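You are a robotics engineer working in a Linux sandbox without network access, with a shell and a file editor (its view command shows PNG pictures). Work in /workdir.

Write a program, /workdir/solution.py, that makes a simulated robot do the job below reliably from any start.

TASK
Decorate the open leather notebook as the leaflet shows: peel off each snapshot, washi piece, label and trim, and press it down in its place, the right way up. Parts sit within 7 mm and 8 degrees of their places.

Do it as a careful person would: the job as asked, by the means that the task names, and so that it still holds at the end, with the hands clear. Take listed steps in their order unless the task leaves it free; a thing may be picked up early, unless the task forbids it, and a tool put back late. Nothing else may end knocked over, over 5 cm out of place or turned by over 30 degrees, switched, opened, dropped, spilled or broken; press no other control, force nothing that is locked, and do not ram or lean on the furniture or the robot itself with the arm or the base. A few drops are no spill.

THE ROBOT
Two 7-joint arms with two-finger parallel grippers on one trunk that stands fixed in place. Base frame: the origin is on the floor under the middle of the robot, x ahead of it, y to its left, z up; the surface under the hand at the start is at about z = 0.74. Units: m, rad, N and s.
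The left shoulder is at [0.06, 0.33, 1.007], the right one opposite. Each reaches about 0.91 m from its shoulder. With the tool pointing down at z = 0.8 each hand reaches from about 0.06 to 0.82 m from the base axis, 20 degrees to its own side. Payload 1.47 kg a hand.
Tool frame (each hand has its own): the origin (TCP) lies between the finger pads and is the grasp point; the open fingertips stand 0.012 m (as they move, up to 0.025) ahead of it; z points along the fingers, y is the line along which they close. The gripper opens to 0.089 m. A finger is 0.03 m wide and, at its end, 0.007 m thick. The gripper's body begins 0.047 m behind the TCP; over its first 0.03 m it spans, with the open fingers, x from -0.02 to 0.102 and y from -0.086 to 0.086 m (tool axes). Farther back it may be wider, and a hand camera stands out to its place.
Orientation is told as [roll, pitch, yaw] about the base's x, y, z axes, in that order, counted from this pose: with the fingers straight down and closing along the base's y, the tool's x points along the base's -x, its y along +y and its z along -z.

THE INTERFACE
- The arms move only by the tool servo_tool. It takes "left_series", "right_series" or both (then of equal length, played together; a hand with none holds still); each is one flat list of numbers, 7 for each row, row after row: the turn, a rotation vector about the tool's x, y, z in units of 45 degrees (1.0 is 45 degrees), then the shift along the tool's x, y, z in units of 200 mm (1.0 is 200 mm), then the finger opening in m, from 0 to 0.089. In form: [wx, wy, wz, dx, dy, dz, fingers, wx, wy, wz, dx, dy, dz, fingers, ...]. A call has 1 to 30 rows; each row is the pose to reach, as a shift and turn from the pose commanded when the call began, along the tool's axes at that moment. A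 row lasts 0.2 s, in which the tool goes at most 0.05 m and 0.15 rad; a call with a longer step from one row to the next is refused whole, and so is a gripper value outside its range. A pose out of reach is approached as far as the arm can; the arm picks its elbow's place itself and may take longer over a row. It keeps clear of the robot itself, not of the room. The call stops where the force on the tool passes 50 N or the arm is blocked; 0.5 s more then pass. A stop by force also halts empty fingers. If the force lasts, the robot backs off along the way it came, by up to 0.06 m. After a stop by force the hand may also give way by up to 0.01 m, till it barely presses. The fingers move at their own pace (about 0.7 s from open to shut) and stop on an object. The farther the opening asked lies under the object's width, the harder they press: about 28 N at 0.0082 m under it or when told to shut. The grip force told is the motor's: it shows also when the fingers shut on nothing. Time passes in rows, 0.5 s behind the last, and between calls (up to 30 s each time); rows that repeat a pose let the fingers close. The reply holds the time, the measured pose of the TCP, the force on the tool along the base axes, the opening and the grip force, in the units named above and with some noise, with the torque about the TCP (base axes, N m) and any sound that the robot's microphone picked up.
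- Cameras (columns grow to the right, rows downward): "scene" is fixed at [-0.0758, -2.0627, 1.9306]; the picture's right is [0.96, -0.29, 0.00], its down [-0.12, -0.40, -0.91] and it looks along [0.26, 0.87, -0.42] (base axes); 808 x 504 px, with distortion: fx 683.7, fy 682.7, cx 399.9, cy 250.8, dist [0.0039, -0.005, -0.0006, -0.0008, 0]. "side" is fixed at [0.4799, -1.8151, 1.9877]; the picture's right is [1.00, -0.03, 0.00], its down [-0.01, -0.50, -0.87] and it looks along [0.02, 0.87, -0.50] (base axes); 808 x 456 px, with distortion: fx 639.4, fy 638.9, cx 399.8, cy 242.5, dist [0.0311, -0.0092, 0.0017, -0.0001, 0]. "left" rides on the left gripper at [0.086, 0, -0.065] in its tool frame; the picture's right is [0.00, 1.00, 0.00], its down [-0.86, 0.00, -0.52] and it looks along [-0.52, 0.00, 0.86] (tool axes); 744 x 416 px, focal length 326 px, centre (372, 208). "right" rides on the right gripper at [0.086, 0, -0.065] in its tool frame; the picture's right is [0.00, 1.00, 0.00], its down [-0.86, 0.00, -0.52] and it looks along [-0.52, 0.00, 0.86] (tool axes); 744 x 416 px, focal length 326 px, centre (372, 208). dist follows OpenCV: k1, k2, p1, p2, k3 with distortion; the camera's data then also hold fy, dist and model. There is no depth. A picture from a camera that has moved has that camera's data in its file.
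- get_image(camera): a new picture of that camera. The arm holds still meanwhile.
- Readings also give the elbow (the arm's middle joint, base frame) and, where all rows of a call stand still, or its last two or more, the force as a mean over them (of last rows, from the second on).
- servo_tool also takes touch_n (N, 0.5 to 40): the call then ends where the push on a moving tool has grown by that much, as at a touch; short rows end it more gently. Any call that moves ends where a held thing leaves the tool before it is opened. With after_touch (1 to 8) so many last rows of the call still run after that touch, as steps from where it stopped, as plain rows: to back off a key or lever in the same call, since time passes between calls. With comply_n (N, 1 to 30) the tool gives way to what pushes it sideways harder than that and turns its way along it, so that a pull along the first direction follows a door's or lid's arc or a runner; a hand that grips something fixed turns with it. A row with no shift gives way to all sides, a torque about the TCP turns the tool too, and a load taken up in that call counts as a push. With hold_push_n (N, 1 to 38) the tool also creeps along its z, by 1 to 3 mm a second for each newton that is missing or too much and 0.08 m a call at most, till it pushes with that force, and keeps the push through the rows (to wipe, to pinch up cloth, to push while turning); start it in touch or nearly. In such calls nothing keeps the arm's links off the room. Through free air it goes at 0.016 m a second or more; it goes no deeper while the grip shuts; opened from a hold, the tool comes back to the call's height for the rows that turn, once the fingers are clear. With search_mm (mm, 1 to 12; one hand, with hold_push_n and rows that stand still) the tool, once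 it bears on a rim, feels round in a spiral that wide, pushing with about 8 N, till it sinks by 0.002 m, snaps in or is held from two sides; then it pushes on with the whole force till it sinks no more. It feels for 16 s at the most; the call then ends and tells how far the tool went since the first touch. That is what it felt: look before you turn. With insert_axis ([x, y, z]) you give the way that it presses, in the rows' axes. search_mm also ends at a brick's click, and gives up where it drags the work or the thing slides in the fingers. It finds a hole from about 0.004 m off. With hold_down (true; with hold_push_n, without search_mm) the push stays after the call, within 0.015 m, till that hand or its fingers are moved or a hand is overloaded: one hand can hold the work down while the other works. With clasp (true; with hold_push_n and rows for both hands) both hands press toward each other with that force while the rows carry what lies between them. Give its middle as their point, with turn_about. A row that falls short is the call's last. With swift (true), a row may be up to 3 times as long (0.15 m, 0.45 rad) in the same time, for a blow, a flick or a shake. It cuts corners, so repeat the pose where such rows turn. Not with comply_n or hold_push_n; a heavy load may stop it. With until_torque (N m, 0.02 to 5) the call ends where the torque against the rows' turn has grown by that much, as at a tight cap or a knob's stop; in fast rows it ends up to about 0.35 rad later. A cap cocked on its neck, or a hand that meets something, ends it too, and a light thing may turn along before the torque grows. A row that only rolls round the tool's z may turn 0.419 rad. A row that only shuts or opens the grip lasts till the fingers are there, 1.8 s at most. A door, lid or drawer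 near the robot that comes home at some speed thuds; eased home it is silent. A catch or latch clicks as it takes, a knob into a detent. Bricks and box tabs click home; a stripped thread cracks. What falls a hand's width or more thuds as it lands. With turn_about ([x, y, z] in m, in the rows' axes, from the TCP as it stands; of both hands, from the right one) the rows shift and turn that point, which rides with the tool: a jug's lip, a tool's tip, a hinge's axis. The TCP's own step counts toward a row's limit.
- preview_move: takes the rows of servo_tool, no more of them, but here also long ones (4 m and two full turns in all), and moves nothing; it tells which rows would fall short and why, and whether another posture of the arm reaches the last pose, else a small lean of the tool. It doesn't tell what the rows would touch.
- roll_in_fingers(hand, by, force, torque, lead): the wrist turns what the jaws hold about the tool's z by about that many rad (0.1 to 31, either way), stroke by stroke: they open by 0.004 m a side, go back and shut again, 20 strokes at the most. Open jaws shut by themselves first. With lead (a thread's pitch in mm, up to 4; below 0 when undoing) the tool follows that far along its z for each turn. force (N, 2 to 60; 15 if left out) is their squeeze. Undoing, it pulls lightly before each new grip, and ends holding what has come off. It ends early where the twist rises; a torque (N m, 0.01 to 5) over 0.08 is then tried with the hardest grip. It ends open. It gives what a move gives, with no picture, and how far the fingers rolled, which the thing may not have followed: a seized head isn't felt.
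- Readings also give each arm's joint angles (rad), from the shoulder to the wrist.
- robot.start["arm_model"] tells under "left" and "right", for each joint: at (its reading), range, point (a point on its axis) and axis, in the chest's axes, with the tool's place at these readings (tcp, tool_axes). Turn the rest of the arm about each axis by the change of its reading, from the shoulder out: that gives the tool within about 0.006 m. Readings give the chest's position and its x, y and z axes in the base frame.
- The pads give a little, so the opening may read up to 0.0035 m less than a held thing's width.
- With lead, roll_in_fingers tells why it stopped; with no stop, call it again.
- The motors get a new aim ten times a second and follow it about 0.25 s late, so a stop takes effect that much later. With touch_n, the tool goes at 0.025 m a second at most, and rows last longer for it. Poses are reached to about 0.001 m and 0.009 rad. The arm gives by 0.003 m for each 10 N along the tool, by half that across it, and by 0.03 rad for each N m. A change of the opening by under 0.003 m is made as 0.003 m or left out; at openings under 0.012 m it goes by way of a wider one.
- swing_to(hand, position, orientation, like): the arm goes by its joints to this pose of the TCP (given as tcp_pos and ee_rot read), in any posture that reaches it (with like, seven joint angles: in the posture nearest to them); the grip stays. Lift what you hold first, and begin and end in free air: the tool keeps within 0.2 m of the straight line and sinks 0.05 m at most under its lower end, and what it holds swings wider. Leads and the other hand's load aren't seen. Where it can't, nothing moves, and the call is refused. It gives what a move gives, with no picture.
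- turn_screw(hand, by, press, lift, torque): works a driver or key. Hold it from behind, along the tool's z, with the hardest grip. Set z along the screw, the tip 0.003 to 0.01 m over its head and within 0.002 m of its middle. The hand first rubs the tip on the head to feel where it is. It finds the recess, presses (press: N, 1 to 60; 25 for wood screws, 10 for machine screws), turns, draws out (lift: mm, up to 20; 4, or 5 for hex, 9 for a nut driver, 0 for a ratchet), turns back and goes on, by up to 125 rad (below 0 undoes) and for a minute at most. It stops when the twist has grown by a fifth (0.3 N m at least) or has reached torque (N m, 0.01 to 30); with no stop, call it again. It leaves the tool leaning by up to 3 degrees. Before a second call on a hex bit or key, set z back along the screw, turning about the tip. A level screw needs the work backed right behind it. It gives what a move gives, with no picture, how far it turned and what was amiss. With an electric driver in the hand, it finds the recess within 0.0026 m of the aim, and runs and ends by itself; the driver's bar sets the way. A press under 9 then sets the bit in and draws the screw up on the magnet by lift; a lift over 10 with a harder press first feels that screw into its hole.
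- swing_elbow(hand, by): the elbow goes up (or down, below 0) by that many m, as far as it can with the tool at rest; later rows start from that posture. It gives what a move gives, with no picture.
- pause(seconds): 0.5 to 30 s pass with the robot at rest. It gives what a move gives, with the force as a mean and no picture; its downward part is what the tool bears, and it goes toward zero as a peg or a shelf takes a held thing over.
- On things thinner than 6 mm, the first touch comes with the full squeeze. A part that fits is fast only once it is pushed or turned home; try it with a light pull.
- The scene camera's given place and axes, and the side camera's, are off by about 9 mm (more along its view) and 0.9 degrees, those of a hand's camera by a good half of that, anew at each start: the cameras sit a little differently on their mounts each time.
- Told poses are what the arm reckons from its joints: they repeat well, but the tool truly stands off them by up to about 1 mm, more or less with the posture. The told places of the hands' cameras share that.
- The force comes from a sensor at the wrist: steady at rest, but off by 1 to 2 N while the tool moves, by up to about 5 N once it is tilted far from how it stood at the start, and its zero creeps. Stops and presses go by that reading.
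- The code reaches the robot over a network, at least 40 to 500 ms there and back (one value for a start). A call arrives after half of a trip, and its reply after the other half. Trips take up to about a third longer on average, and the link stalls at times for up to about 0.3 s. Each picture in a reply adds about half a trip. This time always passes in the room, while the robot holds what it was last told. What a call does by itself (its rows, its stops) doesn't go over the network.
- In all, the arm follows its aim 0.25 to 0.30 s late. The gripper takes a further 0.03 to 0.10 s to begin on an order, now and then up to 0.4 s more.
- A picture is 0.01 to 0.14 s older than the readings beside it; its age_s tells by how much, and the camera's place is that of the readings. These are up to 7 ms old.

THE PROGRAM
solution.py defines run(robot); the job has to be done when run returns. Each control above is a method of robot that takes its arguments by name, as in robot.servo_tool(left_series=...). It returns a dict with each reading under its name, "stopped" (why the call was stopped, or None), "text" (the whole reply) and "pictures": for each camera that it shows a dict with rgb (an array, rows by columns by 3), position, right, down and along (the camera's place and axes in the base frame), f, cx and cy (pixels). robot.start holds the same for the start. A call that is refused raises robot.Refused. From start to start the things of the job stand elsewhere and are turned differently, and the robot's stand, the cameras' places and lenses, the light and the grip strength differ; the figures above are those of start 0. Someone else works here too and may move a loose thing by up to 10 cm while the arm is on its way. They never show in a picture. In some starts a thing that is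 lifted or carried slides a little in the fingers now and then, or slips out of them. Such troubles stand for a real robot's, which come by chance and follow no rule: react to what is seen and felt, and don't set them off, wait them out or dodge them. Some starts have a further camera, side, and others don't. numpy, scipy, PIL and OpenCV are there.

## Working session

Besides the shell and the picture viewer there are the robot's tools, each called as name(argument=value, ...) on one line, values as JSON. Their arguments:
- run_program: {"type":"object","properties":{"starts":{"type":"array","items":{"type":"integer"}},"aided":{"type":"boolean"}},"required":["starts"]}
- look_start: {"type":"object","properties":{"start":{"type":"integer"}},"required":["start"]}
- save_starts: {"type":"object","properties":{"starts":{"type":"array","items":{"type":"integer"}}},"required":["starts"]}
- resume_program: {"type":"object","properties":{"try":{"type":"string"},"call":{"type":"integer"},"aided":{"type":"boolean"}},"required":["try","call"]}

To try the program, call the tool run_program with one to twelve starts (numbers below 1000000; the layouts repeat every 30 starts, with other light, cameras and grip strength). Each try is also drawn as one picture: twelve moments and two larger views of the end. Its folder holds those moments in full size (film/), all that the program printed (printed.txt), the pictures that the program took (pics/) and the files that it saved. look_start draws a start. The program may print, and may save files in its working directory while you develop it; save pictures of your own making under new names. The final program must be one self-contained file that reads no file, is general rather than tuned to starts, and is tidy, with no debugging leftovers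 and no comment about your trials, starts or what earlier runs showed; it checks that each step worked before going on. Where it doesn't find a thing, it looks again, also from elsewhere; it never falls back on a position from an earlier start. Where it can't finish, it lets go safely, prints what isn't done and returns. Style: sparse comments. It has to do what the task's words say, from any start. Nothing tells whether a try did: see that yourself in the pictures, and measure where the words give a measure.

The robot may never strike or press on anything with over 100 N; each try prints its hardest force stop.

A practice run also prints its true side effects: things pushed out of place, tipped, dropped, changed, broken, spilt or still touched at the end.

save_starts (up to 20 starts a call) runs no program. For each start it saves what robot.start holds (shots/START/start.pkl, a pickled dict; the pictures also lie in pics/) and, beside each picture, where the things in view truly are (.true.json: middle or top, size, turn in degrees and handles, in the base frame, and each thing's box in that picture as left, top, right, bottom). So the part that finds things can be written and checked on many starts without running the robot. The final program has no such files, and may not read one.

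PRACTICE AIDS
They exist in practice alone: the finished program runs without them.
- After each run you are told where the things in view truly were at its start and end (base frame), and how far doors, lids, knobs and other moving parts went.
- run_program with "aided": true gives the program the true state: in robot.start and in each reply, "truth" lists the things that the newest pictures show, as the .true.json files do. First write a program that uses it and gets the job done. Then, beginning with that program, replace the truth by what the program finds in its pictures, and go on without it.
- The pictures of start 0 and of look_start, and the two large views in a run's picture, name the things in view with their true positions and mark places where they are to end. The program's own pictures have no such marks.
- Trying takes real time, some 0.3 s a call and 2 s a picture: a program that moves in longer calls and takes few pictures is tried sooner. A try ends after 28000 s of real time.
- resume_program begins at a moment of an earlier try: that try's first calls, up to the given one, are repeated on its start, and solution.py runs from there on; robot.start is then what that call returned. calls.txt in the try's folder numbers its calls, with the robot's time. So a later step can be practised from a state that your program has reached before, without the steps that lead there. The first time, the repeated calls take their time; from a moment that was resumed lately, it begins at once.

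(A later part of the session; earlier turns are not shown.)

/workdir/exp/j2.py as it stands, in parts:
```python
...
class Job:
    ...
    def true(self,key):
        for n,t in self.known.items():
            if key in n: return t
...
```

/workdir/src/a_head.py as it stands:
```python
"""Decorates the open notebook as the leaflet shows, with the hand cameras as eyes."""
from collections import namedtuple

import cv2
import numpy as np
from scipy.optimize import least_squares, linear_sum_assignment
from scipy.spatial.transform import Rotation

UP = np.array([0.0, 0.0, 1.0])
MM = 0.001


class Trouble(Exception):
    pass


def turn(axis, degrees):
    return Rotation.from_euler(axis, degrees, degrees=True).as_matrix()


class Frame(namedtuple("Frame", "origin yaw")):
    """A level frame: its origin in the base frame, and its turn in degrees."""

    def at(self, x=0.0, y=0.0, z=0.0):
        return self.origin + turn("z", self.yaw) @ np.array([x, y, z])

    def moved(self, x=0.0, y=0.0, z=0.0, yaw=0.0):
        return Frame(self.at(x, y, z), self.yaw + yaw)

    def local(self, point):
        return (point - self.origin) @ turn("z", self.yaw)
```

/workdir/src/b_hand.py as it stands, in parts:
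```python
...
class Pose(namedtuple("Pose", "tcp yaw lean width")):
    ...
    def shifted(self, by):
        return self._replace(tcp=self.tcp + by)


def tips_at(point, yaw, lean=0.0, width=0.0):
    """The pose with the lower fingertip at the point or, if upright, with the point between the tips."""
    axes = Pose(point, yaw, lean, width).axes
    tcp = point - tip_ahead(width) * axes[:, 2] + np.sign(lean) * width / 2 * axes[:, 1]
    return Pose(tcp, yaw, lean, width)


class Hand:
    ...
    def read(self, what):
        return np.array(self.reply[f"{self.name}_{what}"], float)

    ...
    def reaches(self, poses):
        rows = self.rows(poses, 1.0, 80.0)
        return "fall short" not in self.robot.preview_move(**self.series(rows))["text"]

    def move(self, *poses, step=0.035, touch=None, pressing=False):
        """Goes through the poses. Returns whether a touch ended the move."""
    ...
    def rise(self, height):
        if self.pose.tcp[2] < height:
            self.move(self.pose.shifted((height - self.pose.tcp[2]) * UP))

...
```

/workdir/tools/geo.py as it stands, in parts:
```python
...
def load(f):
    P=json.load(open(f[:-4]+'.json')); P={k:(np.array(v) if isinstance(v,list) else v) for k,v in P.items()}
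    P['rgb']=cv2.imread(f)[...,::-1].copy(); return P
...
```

```bash
cd /workdir && python3 - <<'E'
import json,glob
d=json.load(open(glob.glob('shots/4/pics/*scene.true.json')[0]))
print({k:v for k,v in d.items() if k!='things'})
for t in d['things']:
    if any(k in t['name'] for k in('sunset','snow','pink','blue','seal','board','notebook')): print(t)
E
head -12 exp/e1[4-9].py exp/e2[01].py | cut -c1-180
```

```text
{'time_s': 0.0}
{'name': 'small sunset snapshot', 'centre': [0.486, -0.092, 0.819], 'size': [0.078, 0.056, 0.0], 'yaw': -90.0, 'tilt': 0, 'foot_top_z': [0.819, 0.819], 'box': [460, 224, 497, 250]}
{'name': 'small snow snapshot', 'centre': [0.496, -0.197, 0.819], 'size': [0.058, 0.076, 0.0], 'yaw': -90.0, 'tilt': 0, 'foot_top_z': [0.819, 0.819], 'box': [513, 225, 540, 257]}
{'name': 'long blue washi piece', 'centre': [0.348, -0.115, 0.787], 'size': [0.08, 0.016, 0.0], 'yaw': 0.0, 'tilt': 0, 'foot_top_z': [0.787, 0.787], 'box': [478, 283, 488, 318]}
{'name': 'pink caption label', 'centre': [0.485, -0.282, 0.819], 'size': [0.05, 0.018, 0.0], 'yaw': 0.0, 'tilt': 0, 'foot_top_z': [0.819, 0.819], 'box': [561, 241, 571, 261]}
{'name': 'stick-on wax seal', 'centre': [0.337, 0.39, 0.79], 'size': [0.025, 0.025, 0.005], 'yaw': -90.0, 'tilt': 0, 'foot_top_z': [0.787, 0.792], 'box': [245, 259, 257, 270]}
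{'name': 'sticker project board', 'centre': [0.405, 0.1, 0.779], 'size': [0.86, 0.32, 0.079], 'yaw': -90.0, 'tilt': 0, 'foot_top_z': [0.74, 0.819], 'box': [180, 180, 584, 375]}
{'name': 'open leather notebook', 'centre': [0.44, 0.1, 0.75], 'size': [0.228, 0.216, 0.006], 'yaw': -90.0, 'tilt': 0, 'foot_top_z': [0.747, 0.753], 'box': [331, 215, 444, 306]}
==> exp/e14.py <==
def run(robot):
    b=Bot(robot); b.g['left']=0.0
    def snap(tag):
        print(tag,b.r['left_tcp_pos'],b.r['left_force'],b.r['left_grip_width'],end=''); b.pic('right'); tr(b,'meadow'); extra(b.r)
    b.mv('right',b.cmd['right'][0]+[0,-0.02,0])
    p,R=b.cmd['left']; A=p+tipz(0)*R[:,2]; A[2]=0.760; print(A)
    w=0.02
    b.go({'left':[from_near(A,0,45,1,x) for x in (0.012,0.016,w,w)]}); snap('open')
    for d0,d1 in ((45,65),(65,85),(85,100)):
        b.go({'left':[from_near(A,0,d,1,w) for d in np.linspace(d0,d1,5)[1:]]}); snap('dip%d'%d1)
    b.pic('left')
    for h in (0.758,0.756,0.7545):

==> exp/e15.py <==
def run(robot):
    b=Bot(robot); N=np.array([0.49,0,0]); key='teal'; L=0.08
    def snap(tag,pic=True):
        print(tag,b.r['left_tcp_pos'],b.r['left_force'],b.r['left_grip_width'],b.r['left_joint angles'],end='\n')
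        if pic: b.pic('right'); tr(b,key)
        extra(b.r)
    end=N+[-0.132,0.165,0.787]; dip=40; depth=0.009
    tgt=N+[0.0268,-0.0547+0.04,0.753]; e2=np.array([0,-1.,0]); up=np.array([0,0,1.])
    a=Arm(robot.start,'left'); best=None
    T=end+[depth,0,0.001]
    for side in (1,-1):
        P=lambda A,bb,d,w=0: from_near(A,bb,d,side,w)[:2]

==> exp/e16.py <==
def run(robot):
    b=Bot(robot); N=np.array([0.49,0,0]); key='blue'; L=0.08; h='left'; side=1
    park(b,'right')
    end=N+[-0.132,-0.215,0.787]; dip=60; depth=0.009
    tgt=N+[0.0581-0.04,0.0169,0.753]
    a=Arm(robot.start,h)
    T=end+[depth,0,0.001]
    P=lambda A,bb,d,w=0: from_near(A,bb,d,side,w)
    poses=[P(T+[-0.02,0,0.08],0,dip),P(T+[-0.02,0,0],0,dip),P(T,0,dip),P(T+[0.03,0,0.1],0,dip),P(tgt+0.13*UP,0,60),P(tgt+0.01*UP,0,60),P(tgt+0.005*UP,0,96,0.06)]
    c,q,qs=plan2(a,h,[x[:2] for x in poses],True); print(c,q)
    b.swing(h,*poses[0][:2],like=[float(x) for x in q])
    w=0.022

==> exp/e17.py <==
def run(robot):
    b=Bot(robot); N=np.array([0.49,0,0]); key='blue'; L=0.08; h='left'; side=1; g=0.010
    park(b,'right')
    E=N+[-0.110,-0.215,0.787]; dip=60
    tgt=N+[0.0581-0.04,0.0169,0.753]
    a=Arm(robot.start,h)
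    p,R,_=from_near(E+[-0.03,0,0.08],0,dip,side,0)
    b.swing(h,p,R,like=[1.9,0.57,-0.77,1.8,-0.16,0.74,2.9])
    pick(b,h,E,dip,side,g,L,key)
    A,e,P=lay(b,h,tgt,0,dip,side,g,L,key)
    for w in (0.015,0.03,0.045,0.06):
        b.go({h:[P(A,w)]}); snap(b,h,'open %.3f'%w,key,w in(0.015,0.06))

==> exp/e18.py <==
def run(robot):
    b=Bot(robot); key='blue'; h='left'; side=1; dip=60
    p,R=b.cmd[h]
    for s in (0.004,0.008,0.012,0.02,0.03):
        b.mv(h,p+[-s,0,0],R,step=0.004); snap(b,h,'back %.3f'%s,key)
    b.mv(h,p+[-0.03,0,0.04],R,step=0.01); snap(b,h,'up',key)
    b.robot.pause(seconds=3); snap(b,h,'wait',key)

==> exp/e19.py <==
def run(robot):
    b=Bot(robot); key='blue'; h='left'; side=1; dip=60
    p,R=b.cmd[h]
    for s in (0.002,0.004,0.006,0.008,0.012,0.016,0.02,0.03,0.04):
        b.mv(h,p+[-s*0.3,0,s],R,step=0.002); b.r=robot.pause(seconds=0.6); snap(b,h,'up %.3f'%s,key); tr(b,'notebook')

==> exp/e20.py <==
import time
def prev(b,h,poses):
    rows=[(p,R,0.02) for p,R in poses]
    return b.robot.preview_move(**{h+'_series':b.series(h,rows)})
def run(robot):
    b=Bot(robot); N=np.array([0.44,0.1,0])
    park(b,'left'); b.say('left')
    h='right'
    b.mv(h,[0.45,-0.1,1.0],rot('z',-90)@R0); b.say(h)
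    for d1,d2 in((45,60),(60,60),(70,70),(70,80)):
        E=N+[-0.110,0.215,0.787]; tgt=N+[0.0024,0.098,0.753]
        P=lambda A,bb,d: from_near(A,bb,d,1,0)[:2]

==> exp/e21.py <==
FP=12
def run(robot):
    b=Bot(robot); key='blue'; h='left'
    P=lambda A: from_near(A,180,68,-1,0)
    b.go({'right':[([0.55,-0.2,1.0],rot('z',-45)@R0,0.0),P([0.575,0.017,0.83])]}); b.say('right'); extra(b.r)
    for x in (0.580,0.568,0.556):
        b.go({'right':[P([x,0.017,0.765])]}); extra(b.r)
        b.go({'right':[P([x,0.017,0.745])]},step=0.002,touch_n=1.5); b.say('right','touch')
        p,R=b.cmd['right']
        for k in range(12):
            b.mv('right',p-[0,0,0.001*(k+1)*max(1,FP/10)],R)
            if b.r['right_force'][2]>FP: break
```

```bash
cd /workdir && grep -l meadow exp/e*.py; for d in runs/0[01]*; do if grep -q "'meadow'" $d/solution.py; then echo $d $(wc -l < $d/printed.txt); fi; done; cat exp/e13.py | cut -c1-200
```

```text
exp/e10.py
exp/e11.py
exp/e12.py
exp/e13.py
exp/e14.py
exp/e4.py
exp/e5.py
exp/e6.py
exp/e7.py
exp/e8.py
exp/e9.py
runs/007_start8 22
runs/008_start8 16
runs/009_start8 11
runs/010_start8 21
runs/011_start8 18
runs/012_start8 20
runs/013_start8 38
runs/014_start8 40
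runs/015_start8 23
runs/016_start8 15
runs/017_start8 40
runs/018_start8 33
runs/019_start8 22
def run(robot):
    b=Bot(robot)
    b.mv('left',b.cmd['left'][0]+[-0.03,0.1,0.15])
    p0,Rr=b.cmd['right']
    pr=np.array([0.4765,0.0553,0.7819])
    def probe(dx,ds):
        q=pr+[dx,0,0]
        b.mv('right',q+[0,0,0.004],Rr)
        for d in ds:
            b.go({'right':[(q-[0,0,d],Rr)]*3},step=0.002); b.pic('right'); print(dx,d,b.r['right_tcp_pos'],b.r['right_force'],end=''); tr(b,'meadow')
        b.mv('right',q+[0,0,0.01],Rr); b.pic('right'); print('off',end=''); tr(b,'meadow')
    probe(0.003,(0.0,0.001,0.002,0.003,0.005,0.008))
    probe(-0.047,(0.0,0.001,0.002,0.003,0.005,0.008))
    probe(0.003,(0.003,))
    probe(-0.022,(0.003,))
    probe(0.003,(0.003,))
    probe(-0.047,(0.003,))grep: runs/002_start1/solution.py: No such file or directory
```

```bash
cd /workdir && for d in 007 008 009 010 011 012; do echo == $d; sed -n '/^def run/,$p' runs/${d}_start8/solution.py | cut -c1-170 | head -22; cut -c1-150 runs/${d}_start8/printed.txt; done | head -230
```

```text
== 007
def run(robot):
    b=Bot(robot); N=np.array([0.49,0,0])
    def snap(tag,own=False):
        b.say('left',tag); b.pic('right'); tr(b,'meadow')
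        if own: b.pic('left')
    R=slant(0,30,1); z=R[:,2]
    tip=N+[0.036,0.192,0.819]
    p=tip-0.025*z
    goto(b,'left',p-0.05*z+[0,0,0.1],R)
    pr,Rr=look_pose(np.array((0.53,0.0,0.87)),(0.52,0.2,0.80))
    goto(b,'right',pr+[0,0,0.05],Rr); b.mv('right',pr,Rr)
    b.go({'left':[(p-[0.04,0,-0.005],R,0.028)]}); snap('pre',True)
    b.mv('left',p,R,step=0.01); snap('in',True)
    b.mv('left',g=0.0); snap('shut',True)
    for d in [(0,0,0.005),(0.002,0,0.012),(0.004,0,0.02),(0.008,0,0.03),(0.01,0,0.045),(0.01,0,0.07)]:
        b.mv('left',p+d,R,step=0.004); snap('lift')
    b.pic('left')
like [ 0.2952 -0.448   0.064   2.7447 -2.0822  0.3334 -2.3989]
swing left t 4.2 p [0.4615 0.191  0.9567] err [ 0.5 -1.   0.2] [-0.   0.3  0.1] F [0.3, 0.1, -0.1] g 0.0888 0.0 q [0.269, -0.445, 0.091, 2.738, -2.068
like [0.4474 0.4057 0.196  1.8075 0.8173 0.7066 1.5563]
swing right t 10.8 p [0.5246 0.1085 0.9248] err [-0.   0.9  0. ] [-0.04  0.09  0.2 ] F [-0.1, 0.0, -0.2] g 0.0888 0.1 q [0.456, 0.408, 0.187, 1.803, 0
pre left t 13.7 p [0.4642 0.1914 0.8364] err [-0.1 -0.6 -0.1] [-0.11  0.3  -0.13] F [0.4, 0.1, 0.0] g 0.0276 0.1 q [0.384, -0.04, 0.086, 2.747, -2.473
   TRUE small meadow snapshot [0.536, 0.192, 0.819] [0.078, 0.056, 0.0] -90.0 0 [0.819, 0.819]
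in left t 16.4 p [0.5047 0.1924 0.8318] err [0.4 0.4 0.3] [-0.11  0.41 -0.07] F [0.3, 0.1, -0.1] g 0.0276 0.0 q [0.351, 0.077, 0.056, 2.62, -2.541, 0.
   TRUE small meadow snapshot [0.536, 0.192, 0.819] [0.078, 0.056, 0.0] -90.0 0 [0.819, 0.819]
shut left t 18.6 p [0.5027 0.1922 0.8325] err [-1.6  0.2  1. ] [ 0.    0.3  -0.07] F [-2.6, 1.2, 3.5] g 0.0005 23.4 q [0.353, 0.07, 0.058, 2.627, -2.5
   TRUE small meadow snapshot [0.537, 0.192, 0.824] [0.078, 0.056, 0.0] -90.0 0 [0.819, 0.829]
lift left t 20.6 p [0.5029 0.1922 0.833 ] err [-1.4  0.2 -3.5] [ 0.    0.99 -0.07] F [0.5, -1.4, -9.4] g 0.0005 23.6 q [0.349, 0.066, 0.056, 2.62, -2.
   TRUE small meadow snapshot [0.537, 0.192, 0.824] [0.078, 0.056, 0.0] -90.0 0 [0.819, 0.829]
lift left t 22.2 p [0.5095 0.1914 0.8492] err [0. 0. 0.] [0. 0. 0.] F [1.6, 1.1, 0.8] g 0.0005 23.3 q [0.346, 0.033, 0.052, 2.611, -2.517, 0.614, -1.8
   TRUE small meadow snapshot [0.54, 0.192, 0.832] [0.078, 0.056, 0.0] -90.0 26 [0.819, 0.844]
lift left t 23.6 p [0.5049 0.1921 0.846 ] err [0. 0. 0.] [0. 0. 0.] F [0.3, 0.0, -0.1] g 0.0005 24.1 q [0.346, 0.03, 0.052, 2.62, -2.517, 0.607, -1.89
   TRUE small meadow snapshot [0.538, 0.192, 0.831] [0.078, 0.056, 0.0] -90.0 23 [0.819, 0.842]
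lift left t 25.7 p [0.5122 0.1924 0.8616] err [-0.1  0.4  0.1] [ 0.4   0.3  -0.13] F [0.2, 0.1, -0.1] g 0.0005 23.5 q [0.337, 0.0, 0.045, 2.597, -2.48
   TRUE small meadow snapshot [0.544, 0.192, 0.843] [0.078, 0.056, 0.0] -90.0 31 [0.829, 0.858]
lift left t 27.7 p [0.5143 0.1923 0.8764] err [-0.   0.3 -0.1] [ 0.4   0.3  -0.13] F [0.1, 0.1, -0.3] g 0.0005 23.6 q [0.33, -0.04, 0.04, 2.588, -2.45
   TRUE small meadow snapshot [0.546, 0.192, 0.858] [0.078, 0.056, 0.0] -90.0 31 [0.843, 0.873]
lift left t 30.3 p [0.5148 0.1918 0.9018] err [ 0.5 -0.2  0.3] [ 0.4   0.3  -0.13] F [0.2, -0.2, -0.2] g 0.0005 23.1 q [0.318, -0.112, 0.037, 2.583, -
   TRUE small meadow snapshot [0.547, 0.192, 0.883] [0.078, 0.056, 0.0] -90.0 31 [0.869, 0.898]
== 008
def run(robot):
    b=Bot(robot); b.g['left']=0.0; N=np.array([0.492,0,0])
    def snap(tag,own=False):
        b.say('left',tag); b.pic('right'); tr(b,'meadow')
        if own: b.pic('left')
    pr,Rr=look_pose(np.array((0.46,-0.125,0.84)),(0.45,0.055,0.775))
    b.go({'right':[(pr+[0,0,0.05],Rr),(pr,Rr)]}); b.say('right')
    far=N+[-0.0413+0.028,0.0554,0.753]; Lf=0.038
    R=slant(0,45,1); z=R[:,2]
    p=far-(Lf+0.025)*z
    b.go({'left':[(p+[0,0,0.11],R),(p+[0,0,0.004],R)]}); snap('above')
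    b.mv('left',p,R,step=0.002); snap('touch')
    for h in (0.022,0.017,0.012,0.009,0.007):
        tip=far+[-np.sqrt(Lf**2-h*h)+0.001*(0.027-h)/0.02,0,h]
        b.mv('left',tip-0.025*z,R,step=0.002); snap('h%.3f'%h,h<0.008)
    tr(b,'notebook')
 right t 33.2 p [ 0.4547 -0.0182  0.8427] err [ 0.7 -0.8 -1. ] [0.12 0.01 0.33] F [0.2, 0.2, -0.6] g 0.0888 0.0 q [0.291, 0.213, 0.209, 2.285, 1.107, 
above left t 35.6 p [0.4341 0.0553 0.801 ] err [-0.1 -0.1 -0.5] [ 0.11 -0.32 -0.01] F [0.1, 0.1, -0.1] g 0.0005 23.6 q [0.475, 0.19, 0.29, 2.485, -1.8
   TRUE small meadow snapshot [0.461, 0.055, 0.775] [0.078, 0.056, 0.0] -90.0 45 [0.755, 0.796]
touch left t 37.4 p [0.4345 0.0553 0.7971] err [ 0.3 -0.1 -0.4] [ 0.   -0.32  0.1 ] F [0.2, 0.1, 0.2] g 0.0005 23.3 q [0.475, 0.202, 0.29, 2.482, -1.8
   TRUE small meadow snapshot [0.462, 0.055, 0.772] [0.078, 0.056, 0.0] -90.0 42 [0.753, 0.791]
h0.022 left t 39.4 p [0.4308 0.0558 0.7927] err [0.5 0.4 0. ] [ 0.   -0.32  0.1 ] F [0.4, 0.1, 0.1] g 0.0005 23.5 q [0.48, 0.211, 0.293, 2.489, -1.874
   TRUE small meadow snapshot [0.46, 0.056, 0.77] [0.078, 0.056, 0.0] -90.0 35 [0.753, 0.787]
h0.017 left t 41.2 p [0.4274 0.0556 0.7877] err [-0.1  0.2  0. ] [ 0.11 -0.32  0.1 ] F [0.2, 0.0, 0.0] g 0.0005 24.0 q [0.485, 0.223, 0.297, 2.491, -1
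   TRUE small meadow snapshot [0.458, 0.056, 0.767] [0.078, 0.056, 0.0] -90.0 28 [0.753, 0.782]
h0.012 left t 43.0 p [0.426  0.0557 0.7825] err [ 0.3  0.3 -0.2] [ 0.   -0.32  0.1 ] F [0.4, 0.1, 0.2] g 0.0005 23.8 q [0.489, 0.237, 0.297, 2.491, -1
   TRUE small meadow snapshot [0.457, 0.056, 0.765] [0.078, 0.056, 0.0] -90.0 22 [0.753, 0.777]
h0.009 left t 44.7 p [0.4257 0.055  0.7795] err [ 0.7 -0.4 -0.2] [ 0.11 -0.32  0.1 ] F [0.3, 0.2, 0.2] g 0.0005 23.5 q [0.49, 0.25, 0.298, 2.487, -1.9
   TRUE small meadow snapshot [0.457, 0.055, 0.763] [0.078, 0.056, 0.0] -90.0 18 [0.753, 0.774]
h0.007 left t 46.4 p [0.4253 0.0557 0.7769] err [ 0.6  0.3 -0.8] [ 0.   -0.32  0.1 ] F [0.2, 0.1, 0.1] g 0.0005 23.9 q [0.49, 0.255, 0.298, 2.487, -1.
   TRUE small meadow snapshot [0.457, 0.056, 0.762] [0.078, 0.056, 0.0] -90.0 15 [0.753, 0.771]
   TRUE open leather notebook [0.492, 0.0, 0.75] [0.228, 0.216, 0.006] -90.0 0 [0.747, 0.753]
== 009
def run(robot):
    b=Bot(robot); b.g['left']=0.0; N=np.array([0.492,0,0])
    def snap(tag,own=False):
        b.say('left',tag); b.pic('right'); tr(b,'meadow')
        if own: b.pic('left')
    p,R=b.cmd['left']; up=np.array([1,0,1])/2**.5
    p=p+0.005*up
    b.go({'left':[(p,R,0.013),(p,R,0.013)]}); snap('open')
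    for d in (0.008,0.016,0.03):
        b.mv('left',p+[-d,0,0],step=0.003); snap('back')
    b.mv('left',p+[-0.035,0,0.03],step=0.01); snap('up')
    tr(b,'notebook')
open left t 48.4 p [0.4288 0.0554 0.7812] err [ 0.2 -0.3  0.5] [0. 0. 0.] F [0.1, 0.2, 0.0] g 0.0127 0.0 q [0.485, 0.248, 0.295, 2.482, -1.908, 0.616,
   TRUE small meadow snapshot [0.458, 0.056, 0.762] [0.078, 0.056, 0.0] -89.0 18 [0.753, 0.77]
back left t 50.2 p [0.4205 0.0556 0.7811] err [-0.1 -0.1  0.4] [0.11 0.   0.  ] F [0.1, 0.1, -0.3] g 0.0127 0.0 q [0.494, 0.234, 0.304, 2.501, -1.897,
   TRUE small meadow snapshot [0.45, 0.056, 0.762] [0.078, 0.056, 0.0] -89.0 17 [0.753, 0.77]
back left t 52.0 p [0.4122 0.0551 0.781 ] err [-0.4 -0.6  0.3] [ 0.   -0.06  0.  ] F [0.4, 0.4, 0.0] g 0.0127 0.2 q [0.504, 0.222, 0.312, 2.52, -1.887
   TRUE small meadow snapshot [0.442, 0.056, 0.762] [0.078, 0.056, 0.0] -89.0 17 [0.753, 0.77]
back left t 54.2 p [0.3988 0.0557 0.7812] err [0.2 0.  0.5] [0. 0. 0.] F [0.2, 0.1, -0.2] g 0.0127 0.0 q [0.518, 0.201, 0.328, 2.55, -1.866, 0.646, -2
   TRUE small meadow snapshot [0.428, 0.056, 0.762] [0.078, 0.056, 0.0] -89.0 17 [0.753, 0.77]
up left t 56.1 p [0.3935 0.0556 0.8107] err [-0.1 -0.1 -0. ] [0. 0. 0.] F [0.3, 0.2, -0.2] g 0.0127 0.0 q [0.517, 0.084, 0.335, 2.587, -1.751, 0.599, 
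   TRUE small meadow snapshot [0.416, 0.056, 0.78] [0.078, 0.056, 0.0] -89.0 45 [0.76, 0.801]
   TRUE open leather notebook [0.492, 0.0, 0.75] [0.228, 0.216, 0.006] -90.0 0 [0.747, 0.753]
== 010
def run(robot):
    b=Bot(robot); b.g['left']=0.0; N=np.array([0.492,0,0])
    def snap(tag):
        b.say('left',tag); b.pic('left'); tr(b,'meadow')
    p,R=b.cmd['left']; up=np.array([1,0,1])/2**.5
    Rr=slant(110,65,-1); tip=np.array([0.474,0.055,0.753])
    print(Rr[:,0])
    pr=tip-0.025*Rr[:,2]
    b.mv('right',b.cmd['right'][0]+[0.03,-0.03,0.12],g=0.0)
    Rr=slant(100,60,1); 
    Rr=Rr@rot('z',-90); print(Rr[:,0])
    if Rr[2,0]<0: Rr=Rr@rot('z',180)
    pr=tip-0.025*Rr[:,2]+[0,0.013,0.008]
    goto(b,'right',pr+[0.02,-0.05,0.12],Rr)
    b.go({'right':[(pr+[0.02,0,0.03],Rr),(pr+[0,0,0.006],Rr)]}); b.say('right'); b.pic('right'); b.pic('left')
    b.mv('right',pr+[0,0,-0.008],step=0.002,touch_n=3); b.say('right','touch'); b.pic('right')
    r=robot.pause(seconds=0.5); print(r['right_force'])
    b.mv('right',b.cmd['right'][0]+[0.01,-0.01,0.02],step=0.01); b.say('right')
    p=p+0.005*up
    b.go({'left':[(p,R,0.013),(p,R,0.013)]}); snap('open')
    for d in (0.002,0.004,0.008,0.016,0.03):
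        b.mv('left',p+[-d,0,0],step=0.002); snap('back')
[ 0.9397  0.342  -0.    ]
[ 0.1504 -0.8529 -0.5   ]
like [ 0.3547  0.2458  0.1591  2.0182  0.6502  0.8104 -1.6798]
swing right t 54.4 p [0.4967 0.0057 0.9035] err [0.5 0.  0.8] [ 0.08  0.01 -0.21] F [0.0, -0.3, -0.3] g 0.0 22.8 q [0.333, 0.246, 0.182, 2.018, 0.644,
 right t 56.0 p [0.4763 0.055  0.7895] err [ 0.1 -0.7  0.8] [ 0.08  0.01 -0.1 ] F [0.4, 0.2, -0.2] g 0.0 22.6 q [0.387, 0.501, 0.276, 2.028, 0.747, 0.
touch right t 58.8 p [0.4763 0.0554 0.7819] err [0. 0. 0.] [0. 0. 0.] F [0.0, 0.2, -0.2] g 0.0 22.3 q [0.384, 0.52, 0.279, 2.025, 0.752, 0.499, -1.777
[0.0, 0.0, -0.5]
 right t 62.0 p [0.4861 0.0456 0.8021] err [-0.2  0.2  0.2] [0. 0. 0.] F [0.1, 0.1, -0.4] g 0.0 22.3 q [0.368, 0.478, 0.262, 2.016, 0.723, 0.555, -1.7
open left t 63.2 p [0.4289 0.0552 0.7813] err [ 0.3 -0.5  0.6] [0. 0. 0.] F [0.2, 0.0, -0.3] g 0.0127 0.0 q [0.485, 0.246, 0.295, 2.482, -1.906, 0.616
   TRUE small meadow snapshot [0.458, 0.055, 0.762] [0.078, 0.056, 0.0] -90.0 18 [0.753, 0.77]
back left t 64.8 p [0.4269 0.0555 0.7813] err [ 0.3 -0.2  0.6] [0. 0. 0.] F [0.3, 0.0, -0.2] g 0.0127 0.0 q [0.487, 0.243, 0.297, 2.487, -1.904, 0.618
   TRUE small meadow snapshot [0.456, 0.055, 0.762] [0.078, 0.056, 0.0] -90.0 18 [0.753, 0.77]
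back left t 66.5 p [0.4244 0.0558 0.7814] err [-0.2  0.1  0.7] [0. 0. 0.] F [0.4, 0.2, -0.2] g 0.0127 0.1 q [0.49, 0.239, 0.298, 2.492, -1.902, 0.62, 
   TRUE small meadow snapshot [0.454, 0.055, 0.762] [0.078, 0.056, 0.0] -91.0 18 [0.753, 0.77]
back left t 68.2 p [0.4204 0.0555 0.7811] err [-0.2 -0.2  0.4] [0.11 0.   0.  ] F [0.3, 0.1, -0.1] g 0.0127 0.1 q [0.494, 0.236, 0.304, 2.501, -1.897,
   TRUE small meadow snapshot [0.45, 0.055, 0.762] [0.078, 0.056, 0.0] -91.0 17 [0.753, 0.77]
back left t 70.5 p [0.4121 0.0551 0.7811] err [-0.5 -0.6  0.4] [ 0.   -0.11  0.  ] F [0.1, 0.3, 0.1] g 0.0127 0.1 q [0.504, 0.222, 0.312, 2.519, -1.88
   TRUE small meadow snapshot [0.442, 0.054, 0.762] [0.078, 0.056, 0.0] -91.0 17 [0.753, 0.77]
back left t 73.1 p [0.399  0.0559 0.7813] err [0.4 0.2 0.6] [0. 0. 0.] F [0.4, 0.2, -0.1] g 0.0127 0.0 q [0.518, 0.201, 0.328, 2.55, -1.866, 0.644, -2
   TRUE small meadow snapshot [0.429, 0.055, 0.762] [0.078, 0.056, 0.0] -92.0 18 [0.753, 0.77]
   TRUE open leather notebook [0.492, 0.0, 0.75] [0.228, 0.216, 0.006] -90.0 0 [0.747, 0.753]
== 011
def run(robot):
    b=Bot(robot); b.g['left']=0.0; N=np.array([0.492,0,0])
    def snap(tag):
        print(tag,b.r['left_tcp_pos'],b.r['left_force']); b.pic('left'); tr(b,'meadow')
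    p,R=b.cmd['left']; up=np.array([1,0,1])/2**.5
    pr,Rr=b.cmd['right']
    for d in (0.001,0.002,0.003):
        b.go({'right':[(pr-[0,0,d],Rr)]*4}); print(d,b.r['right_tcp_pos'],b.r['right_force'])
    b.mv('right',pr+[0.01,-0.01,0.02],step=0.01)
    p=p+0.005*up
    b.go({'left':[(p,R,0.013),(p,R,0.013)]}); snap('open')
    for d in (0.002,0.004,0.006,0.008,0.016,0.03):
        b.go({'left':[(p+[-d,0,0],R)]*3},step=0.002); snap('back')
    b.pic('right')
    tr(b,'notebook')
0.001 [0.4764, 0.0552, 0.782] [-0.7, 0.2, 2.3]
0.002 [0.4765, 0.0552, 0.7819] [-1.4, -0.5, 4.3]
0.003 [0.4764, 0.0552, 0.7819] [-0.7, -1.1, 5.6]
open [0.4288, 0.0557, 0.7811] [0.1, 0.2, 0.0]
   TRUE small meadow snapshot [0.458, 0.055, 0.762] [0.078, 0.056, 0.0] -90.0 18 [0.753, 0.77]
back [0.4269, 0.0558, 0.7812] [0.1, 0.2, -0.1]
   TRUE small meadow snapshot [0.456, 0.055, 0.762] [0.078, 0.056, 0.0] -90.0 17 [0.753, 0.77]
back [0.4248, 0.0559, 0.781] [0.2, 0.1, 0.0]
   TRUE small meadow snapshot [0.454, 0.056, 0.762] [0.078, 0.056, 0.0] -90.0 17 [0.753, 0.77]
back [0.4223, 0.0554, 0.7811] [0.2, 0.2, -0.1]
   TRUE small meadow snapshot [0.452, 0.055, 0.761] [0.078, 0.056, 0.0] -90.0 17 [0.753, 0.77]
back [0.4201, 0.0558, 0.7809] [0.3, 0.2, -0.2]
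   TRUE small meadow snapshot [0.45, 0.055, 0.761] [0.078, 0.056, 0.0] -90.0 17 [0.753, 0.77]
back [0.413, 0.0552, 0.7806] [0.3, 0.2, 0.0]
   TRUE small meadow snapshot [0.442, 0.055, 0.761] [0.078, 0.056, 0.0] -90.0 17 [0.753, 0.77]
back [0.3987, 0.0552, 0.7808] [0.3, 0.2, -0.2]
   TRUE small meadow snapshot [0.428, 0.055, 0.761] [0.078, 0.056, 0.0] -91.0 17 [0.753, 0.77]
   TRUE open leather notebook [0.492, 0.0, 0.75] [0.228, 0.216, 0.006] -90.0 0 [0.747, 0.753]
== 012
def run(robot):
    b=Bot(robot); b.g['left']=0.0; N=np.array([0.492,0,0])
    def snap(tag):
        print(tag,b.r['left_tcp_pos'],b.r['left_force'],b.r['right_force']); b.pic('left'); tr(b,'meadow')
    p,R=b.cmd['left']; up=np.array([1,0,1])/2**.5
    pr,Rr=b.cmd['right']
    for d in (0.003,):
        b.go({'right':[(pr-[0,0,d],Rr)]*4}); print(d,b.r['right_tcp_pos'],b.r['right_force'])
    p=p+0.005*up
    b.go({'left':[(p,R,0.013),(p,R,0.013)]}); snap('open')
    for d in (0.002,0.004,0.006,0.008,0.012,0.016,0.03):
        b.go({'left':[(p+[-d,0,0],R)]*3},step=0.002); snap('back')
    b.pic('right')
    b.mv('right',pr+[0.0,-0.01,0.02],step=0.01); snap('off'); b.pic('right')
    tr(b,'notebook')
0.003 [0.4765, 0.0553, 0.7819] [-2.2, -1.3, 5.2]
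open [0.4282, 0.0554, 0.7805] [0.0, 0.1, -0.1] [-1.5, -1.2, 4.8]
   TRUE small meadow snapshot [0.456, 0.056, 0.762] [0.078, 0.056, 0.0] -89.0 21 [0.753, 0.771]
back [0.4262, 0.0554, 0.7806] [0.2, 0.1, -0.3] [-0.6, -1.1, 4.3]
   TRUE small meadow snapshot [0.456, 0.056, 0.761] [0.078, 0.056, 0.0] -89.0 20 [0.753, 0.769]
back [0.4241, 0.0559, 0.7806] [0.0, 0.1, -0.2] [-0.7, -1.1, 4.5]
   TRUE small meadow snapshot [0.455, 0.056, 0.76] [0.078, 0.056, 0.0] -89.0 18 [0.753, 0.768]
back [0.423, 0.0552, 0.7807] [0.0, 0.0, -0.3] [-0.2, -0.9, 4.3]
   TRUE small meadow snapshot [0.455, 0.056, 0.76] [0.078, 0.056, 0.0] -89.0 16 [0.753, 0.767]
back [0.4206, 0.0556, 0.7807] [0.1, 0.1, -0.2] [-0.2, -0.9, 4.3]
   TRUE small meadow snapshot [0.455, 0.056, 0.759] [0.078, 0.056, 0.0] -89.0 14 [0.753, 0.765]
back [0.4169, 0.0552, 0.7804] [0.2, 0.0, -0.1] [-0.5, -0.6, 4.5]
   TRUE small meadow snapshot [0.455, 0.056, 0.758] [0.078, 0.056, 0.0] -89.0 10 [0.753, 0.762]
back [0.4128, 0.0556, 0.7805] [0.4, 0.1, -0.2] [-0.4, -0.8, 4.2]
   TRUE small meadow snapshot [0.454, 0.056, 0.757] [0.078, 0.056, 0.0] -89.0 10 [0.753, 0.76]
back [0.3985, 0.0558, 0.7808] [0.2, 0.2, 0.0] [-0.3, -0.5, 4.2]
   TRUE small meadow snapshot [0.454, 0.056, 0.756] [0.078, 0.056, 0.0] -89.0 10 [0.753, 0.76]
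off [0.3986, 0.0558, 0.7807] [0.3, 0.2, -0.1] [0.2, -0.1, -0.3]
   TRUE small meadow snapshot [0.454, 0.056, 0.753] [0.078, 0.056, 0.0] -89.0 0 [0.753, 0.754]
   TRUE open leather notebook [0.492, 0.0, 0.75] [0.228, 0.216, 0.006] -90.0 0 [0.747, 0.753]
```

```bash
cd /workdir && cat > exp/k3.py <<'E'
np.set_printoptions(precision=2,suppress=True,linewidth=200)
def tr(robot,key,cam='right'):
    t=[t for t in robot.get_image(camera=cam)['truth'] if key in t['name']][0]; return t['centre'],t['yaw'],t['tilt'],t['foot_top_z']
def run(robot):
    last=0
    for k in range(1,11):
        r=robot.servo_tool(right_series=[0,0,2/45,0,0,0,0.0]*2)
        print(2*k,r['right_force'],r['right_ft_torque'],r['right_grip_width'],r['right_ee_rot'],r['stopped'],tr(robot,'sunset'))
    r=robot.servo_tool(right_series=[x for k in range(1,11) for x in (0,0,-2*k/45,0,0,0,0.0)])
    print('back',r['right_force'],r['right_ft_torque'],r['right_grip_width'],r['right_ee_rot'],r['stopped'],tr(robot,'sunset'))
    for k in range(1,4):
        r=robot.servo_tool(right_series=[0,0,0,0,0,-0.002/0.2,0.0]*2)
        print('up',r['right_force'],r['right_ft_torque'],r['right_grip_width'],r['stopped'],tr(robot,'sunset'))
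E
cat src/a_head.py src/b_hand.py src/c_parts.py exp/k3.py > solution.py
```

```text
(no output)
```

resume_program(try="030_start4", call=48, aided=true)

```text
start 4: the program ran to its end; ended at 87 s after 28 calls; force stops 0; side effects: spread sunset is still touched; picture: runs/034_start4/film.png
truly, at the start (base frame, m): small lake snapshot middle [0.498, 0.397, 0.819], turned -90.0 degrees; small meadow snapshot middle [0.486, 0.292, 0.819], turned -90.0 degrees; small sunset snapshot middle [0.486, -0.092, 0.819], turned -90.0 degrees; small snow snapshot middle [0.496, -0.197, 0.819], turned -90.0 degrees; long beige washi piece middle [0.348, 0.315, 0.787], turned 0.0 degrees; long teal washi piece middle [0.348, 0.265, 0.787], turned 0.0 degrees; long red washi piece middle [0.348, -0.065, 0.787], turned 0.0 degrees; long blue washi piece middle [0.348, -0.115, 0.787], turned 0.0 degrees; yellow caption label middle [0.485, 0.482, 0.819], turned 0.0 degrees; pink caption label middle [0.485, -0.282, 0.819], turned 0.0 degrees; stick-on wax seal middle [0.337, 0.39, 0.79], turned -90.0 degrees; stick-on gold star middle [0.338, 0.46, 0.79], turned -90.0 degrees; stick-on purple heart middle [0.337, -0.19, 0.79], turned -90.0 degrees; stick-on mint button middle [0.337, -0.26, 0.79], turned -90.0 degrees; sticker project board middle [0.405, 0.1, 0.779], turned -90.0 degrees; open leather notebook middle [0.44, 0.1, 0.75], turned -90.0 degrees
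truly, at the end (base frame, m): small lake snapshot middle [0.498, 0.397, 0.819], turned -90.0 degrees; small meadow snapshot middle [0.486, 0.292, 0.819], turned -90.0 degrees; small sunset snapshot middle [0.486, -0.092, 0.828], turned -90.0 degrees; small snow snapshot middle [0.415, 0.033, 0.753], turned -90.0 degrees; long beige washi piece middle [0.348, 0.315, 0.787], turned 0.0 degrees; long teal washi piece middle [0.348, 0.265, 0.787], turned 0.0 degrees; long red washi piece middle [0.348, -0.065, 0.787], turned 0.0 degrees; long blue washi piece middle [0.348, -0.115, 0.787], turned 0.0 degrees; yellow caption label middle [0.485, 0.482, 0.819], turned 0.0 degrees; pink caption label middle [0.485, -0.282, 0.819], turned 0.0 degrees; stick-on wax seal middle [0.337, 0.39, 0.79], turned -90.0 degrees; stick-on gold star middle [0.338, 0.46, 0.79], turned -90.0 degrees; stick-on purple heart middle [0.337, -0.19, 0.79], turned -90.0 degrees; stick-on mint button middle [0.337, -0.26, 0.79], turned -90.0 degrees; open leather notebook middle [0.44, 0.1, 0.75], turned -90.0 degrees; sticker project board middle [0.405, 0.1, 0.779], turned -90.0 degrees
2 [0.7, -0.1, 1.9] [-0.17, -0.06, 0.59] 0.0008 [0.382, 0.009, -1.586] None ([0.486, -0.092, 0.828], -90.0, 0, [0.819, 0.837])
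4 [2.9, 0.2, 0.5] [-0.16, -0.12, 0.61] 0.002 [0.384, 0.021, -1.623] None ([0.486, -0.092, 0.828], -90.0, 0, [0.819, 0.837])
6 [1.9, -0.8, 1.0] [-0.16, 0.02, 0.62] 0.0027 [0.382, 0.032, -1.654] None ([0.486, -0.092, 0.828], -90.0, 0, [0.819, 0.837])
8 [3.0, 0.1, -0.3] [-0.25, -0.12, 0.59] 0.0036 [0.38, 0.046, -1.679] None ([0.486, -0.092, 0.828], -90.0, 0, [0.819, 0.837])
10 [3.0, -0.5, -0.4] [-0.19, -0.12, 0.64] 0.0044 [0.377, 0.059, -1.717] None ([0.486, -0.092, 0.828], -90.0, 0, [0.819, 0.837])
12 [1.8, -0.6, 0.1] [-0.21, -0.01, 0.64] 0.0052 [0.375, 0.07, -1.745] None ([0.486, -0.092, 0.828], -90.0, 0, [0.819, 0.837])
14 [1.4, -1.5, 0.5] [-0.14, -0.02, 0.67] 0.006 [0.372, 0.082, -1.778] None ([0.486, -0.092, 0.828], -90.0, 0, [0.819, 0.837])
16 [1.5, -1.5, 1.5] [-0.16, -0.04, 0.69] 0.0072 [0.368, 0.096, -1.813] None ([0.486, -0.092, 0.828], -90.0, 0, [0.819, 0.837])
18 [3.2, -0.7, 0.4] [-0.19, -0.1, 0.65] 0.008 [0.366, 0.108, -1.846] None ([0.486, -0.092, 0.828], -90.0, 0, [0.819, 0.837])
20 [1.9, -2.5, 0.5] [-0.2, -0.09, 0.65] 0.0088 [0.361, 0.119, -1.881] None ([0.486, -0.092, 0.828], -90.0, 0, [0.819, 0.837])
back [3.0, 0.1, -0.7] [0.05, -0.11, 0.13] 0.0004 [0.382, 0.002, -1.572] None ([0.486, -0.092, 0.828], -90.0, 0, [0.819, 0.837])
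up [3.2, 0.1, -1.2] [0.04, -0.08, 0.13] 0.0004 None ([0.486, -0.092, 0.828], -90.0, 0, [0.819, 0.837])
up [4.0, -0.9, -3.1] [0.03, -0.11, 0.15] 0.0004 None ([0.486, -0.092, 0.828], -90.0, 0, [0.819, 0.837])
up [3.8, -0.6, -3.2] [0.01, -0.08, 0.1] 0.0004 None ([0.486, -0.092, 0.828], -90.0, 0, [0.819, 0.837])
```

```bash
cd /workdir && cat > exp/k4.py <<'E'
np.set_printoptions(precision=2,suppress=True,linewidth=200)
def tr(robot,key,cam='right'):
    t=[t for t in robot.get_image(camera=cam)['truth'] if key in t['name']][0]; return t['centre'],t['yaw'],t['tilt'],t['foot_top_z']
def run(robot):
    r=robot.servo_tool(right_series=[0,0,4/45,0,0,0,0.0]*2); p0=np.array(r['right_tcp_pos'])
    for k in range(1,14):
        r=robot.servo_tool(right_series=[0,0,0,0,0,-0.001/0.2,0.0]*2)
        print('up',k,(r['right_tcp_pos']-p0)*1e3,r['right_force'],r['right_ft_torque'],r['right_grip_width'],r['stopped'],tr(robot,'sunset'))
E
cat src/a_head.py src/b_hand.py src/c_parts.py exp/k4.py > solution.py
```

```text
(no output)
```

resume_program(try="030_start4", call=48, aided=true)

```text
start 4: the program ran to its end; ended at 86 s after 27 calls; force stops 0; side effects: none; picture: runs/035_start4/film.png
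truly, at the start (base frame, m): small lake snapshot middle [0.498, 0.397, 0.819], turned -90.0 degrees; small meadow snapshot middle [0.486, 0.292, 0.819], turned -90.0 degrees; small sunset snapshot middle [0.486, -0.092, 0.819], turned -90.0 degrees; small snow snapshot middle [0.496, -0.197, 0.819], turned -90.0 degrees; long beige washi piece middle [0.348, 0.315, 0.787], turned 0.0 degrees; long teal washi piece middle [0.348, 0.265, 0.787], turned 0.0 degrees; long red washi piece middle [0.348, -0.065, 0.787], turned 0.0 degrees; long blue washi piece middle [0.348, -0.115, 0.787], turned 0.0 degrees; yellow caption label middle [0.485, 0.482, 0.819], turned 0.0 degrees; pink caption label middle [0.485, -0.282, 0.819], turned 0.0 degrees; stick-on wax seal middle [0.337, 0.39, 0.79], turned -90.0 degrees; stick-on gold star middle [0.338, 0.46, 0.79], turned -90.0 degrees; stick-on purple heart middle [0.337, -0.19, 0.79], turned -90.0 degrees; stick-on mint button middle [0.337, -0.26, 0.79], turned -90.0 degrees; sticker project board middle [0.405, 0.1, 0.779], turned -90.0 degrees; open leather notebook middle [0.44, 0.1, 0.75], turned -90.0 degrees
truly, at the end (base frame, m): small lake snapshot middle [0.498, 0.397, 0.819], turned -90.0 degrees; small meadow snapshot middle [0.486, 0.292, 0.819], turned -90.0 degrees; small sunset snapshot middle [0.486, -0.092, 0.819], turned -90.0 degrees; small snow snapshot middle [0.416, 0.033, 0.753], turned -90.0 degrees; long beige washi piece middle [0.348, 0.315, 0.787], turned 0.0 degrees; long teal washi piece middle [0.348, 0.265, 0.787], turned 0.0 degrees; long red washi piece middle [0.348, -0.065, 0.787], turned 0.0 degrees; long blue washi piece middle [0.348, -0.115, 0.787], turned 0.0 degrees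; yellow caption label middle [0.485, 0.482, 0.819], turned 0.0 degrees; pink caption label middle [0.485, -0.282, 0.819], turned 0.0 degrees; stick-on wax seal middle [0.337, 0.39, 0.79], turned -90.0 degrees; stick-on gold star middle [0.338, 0.46, 0.79], turned -90.0 degrees; stick-on purple heart middle [0.337, -0.19, 0.79], turned -90.0 degrees; stick-on mint button middle [0.337, -0.26, 0.79], turned -90.0 degrees; open leather notebook middle [0.44, 0.1, 0.75], turned -90.0 degrees; sticker project board middle [0.405, 0.1, 0.779], turned -90.0 degrees
up 1 [ 0.  -0.2  0.1] [3.4, 0.6, -0.1] [-0.18, -0.12, 0.61] 0.0016 None ([0.486, -0.092, 0.828], -90.0, 0, [0.819, 0.837])
up 2 [-0.3 -0.8  0.7] [3.4, 0.4, -0.7] [-0.17, -0.08, 0.61] 0.0016 None ([0.486, -0.092, 0.828], -90.0, 0, [0.819, 0.837])
up 3 [-0.6 -0.9  1.2] [3.5, -0.3, -0.6] [-0.24, -0.1, 0.58] 0.002 None ([0.486, -0.092, 0.828], -90.0, 0, [0.819, 0.837])
up 4 [-0.9 -0.8  2.2] [3.4, -0.1, -1.4] [-0.24, -0.1, 0.58] 0.002 None ([0.486, -0.092, 0.828], -90.0, 0, [0.819, 0.837])
up 5 [-1.5 -0.8  3. ] [3.3, -0.2, -1.4] [-0.24, -0.07, 0.58] 0.002 None ([0.486, -0.092, 0.828], -90.0, 0, [0.819, 0.837])
up 6 [-2.3 -0.5  3.9] [2.4, -1.3, -2.0] [-0.25, -0.03, 0.58] 0.002 None ([0.486, -0.092, 0.828], -90.0, 0, [0.819, 0.837])
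up 7 [-2.7 -0.8  5.2] [1.5, 0.2, -3.2] [-0.29, -0.04, 0.56] 0.002 None ([0.486, -0.092, 0.828], -90.0, 0, [0.819, 0.837])
up 8 [-3.1 -0.7  6.4] [0.6, -0.4, -2.3] [-0.22, 0.0, 0.59] 0.0016 None ([0.486, -0.092, 0.828], -90.0, 0, [0.819, 0.837])
up 9 [-3.7 -0.2  7.8] [0.0, -0.4, -0.3] [0.06, -0.03, 0.02] 0.0 stopped in row 2 (right hand): the held thing left the tool; the commanded pose is now the measured one ([0.486, -0.092, 0.819], -90.0, 0, [0.819, 0.819])
up 10 [-3.5 -0.4  8.8] [-0.1, -0.8, -0.3] [0.13, -0.03, 0.04] 0.0 None ([0.486, -0.092, 0.819], -90.0, 0, [0.819, 0.819])
up 11 [-4.6 -0.6  9.5] [0.1, -0.7, -0.3] [0.12, -0.02, 0.03] 0.0 None ([0.486, -0.092, 0.819], -90.0, 0, [0.819, 0.819])
up 12 [-4.5 -0.5 10.9] [0.6, -0.5, -0.6] [0.08, 0.03, 0.03] 0.0 None ([0.486, -0.092, 0.819], -90.0, 0, [0.819, 0.819])
up 13 [-5.7 -0.7 11.9] [0.4, -0.2, -0.3] [0.04, 0.04, 0.01] 0.0 None ([0.486, -0.092, 0.819], -90.0, 0, [0.819, 0.819])
```

```bash
cd /workdir && cat > exp/k5.py <<'E'
np.set_printoptions(precision=1,suppress=True,linewidth=200)
def tr(robot,key,cam='right'):
    T=robot.get_image(camera=cam)['truth']
    b=[t for t in T if 'board' in t['name']]
    t=[t for t in T if key in t['name']][0]; t['b']=b and (b[0]['foot_top_z'],b[0]['tilt']); return t
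def attempt(robot,h,key,length,lean,grip,path,shutup=0,n=8):
    yaw=-90; dip=np.radians(90-lean); flap=length/3
    P=lambda point,w=0.0,l=lean: tips_at(point,yaw,l,w)
    t=tr(robot,key); src=Frame(np.array([*t['centre'][:2],0.819]),0); edge=src.moved(flap-length/2)
    arc=lambda t,ahead=0: edge.at(ahead-flap*np.cos(t)+grip*np.cos(dip),0,flap*np.sin(t)-grip*np.sin(dip))
    w=0.024
    hand=h
    if not h.reaches([P(arc(0,-15*MM)+0.05*UP,w),P(arc(0,-5*MM),w),P(arc(dip))]): print('no reach',lean); return
    hand.move(P(arc(0,-15*MM)+0.05*UP,w)); hand.move(P(arc(0,-15*MM),w),step=0.01)
    hand.move(P(arc(0,-5*MM),w),*[P(arc(t,0),w) for t in np.linspace(0,dip,5)],step=0.005)
    T=arc(dip,0)+shutup*UP
    hand.move(P(T,0.018),P(T,0.01),P(T),P(T),pressing=True)
    t=tr(robot,key); print('ATTEMPT',lean,grip,path,h.read('force'),h.read('grip_width'),t['centre'],t['tilt'],t['foot_top_z'],h.read('joint angles'))
    p0=h.pose
    for k in range(1,n+1):
        x,z=np.array(path)*k/n*MM
        try: h.move(p0.shifted(np.array([x,0,z])),p0.shifted(np.array([x,0,z])),pressing=True)
        except Trouble as e: print(e); break
        line=f"  {x*1e3:.1f} {z*1e3:.1f} {(h.read('tcp_pos')-p0.tcp)*1e3} F {h.read('force')} w {h.read('grip_width')}"
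        t=tr(robot,key); line+=str((t['centre'],t['tilt'],t['foot_top_z'],t['b']))
        print(line)
        if t['tilt']>3: print('PEELED'); return True
    return True
def run(robot):
    robot.start=robot.servo_tool(right_series=[0,0,0,0,0,0,0.028])
    h=Hand(robot,'right'); h.pose=h.pose._replace(width=0.028,yaw=h.pose.yaw-360*round((h.pose.yaw+90)/360))
    for lean,grip,path,up in [(60,.013,(4,16),0.0),(55,.013,(5,16),0.0),(50,.013,(6,16),0.0),(45,.013,(7,16),0.0)]:
        try:
            if attempt(robot,h,'sunset',0.056,lean,grip,path,up,16): break
        except Trouble as e: print(e); h.rise(0.9)
E
cat src/a_head.py src/b_hand.py src/c_parts.py exp/k5.py > solution.py
```

```text
(no output)
```

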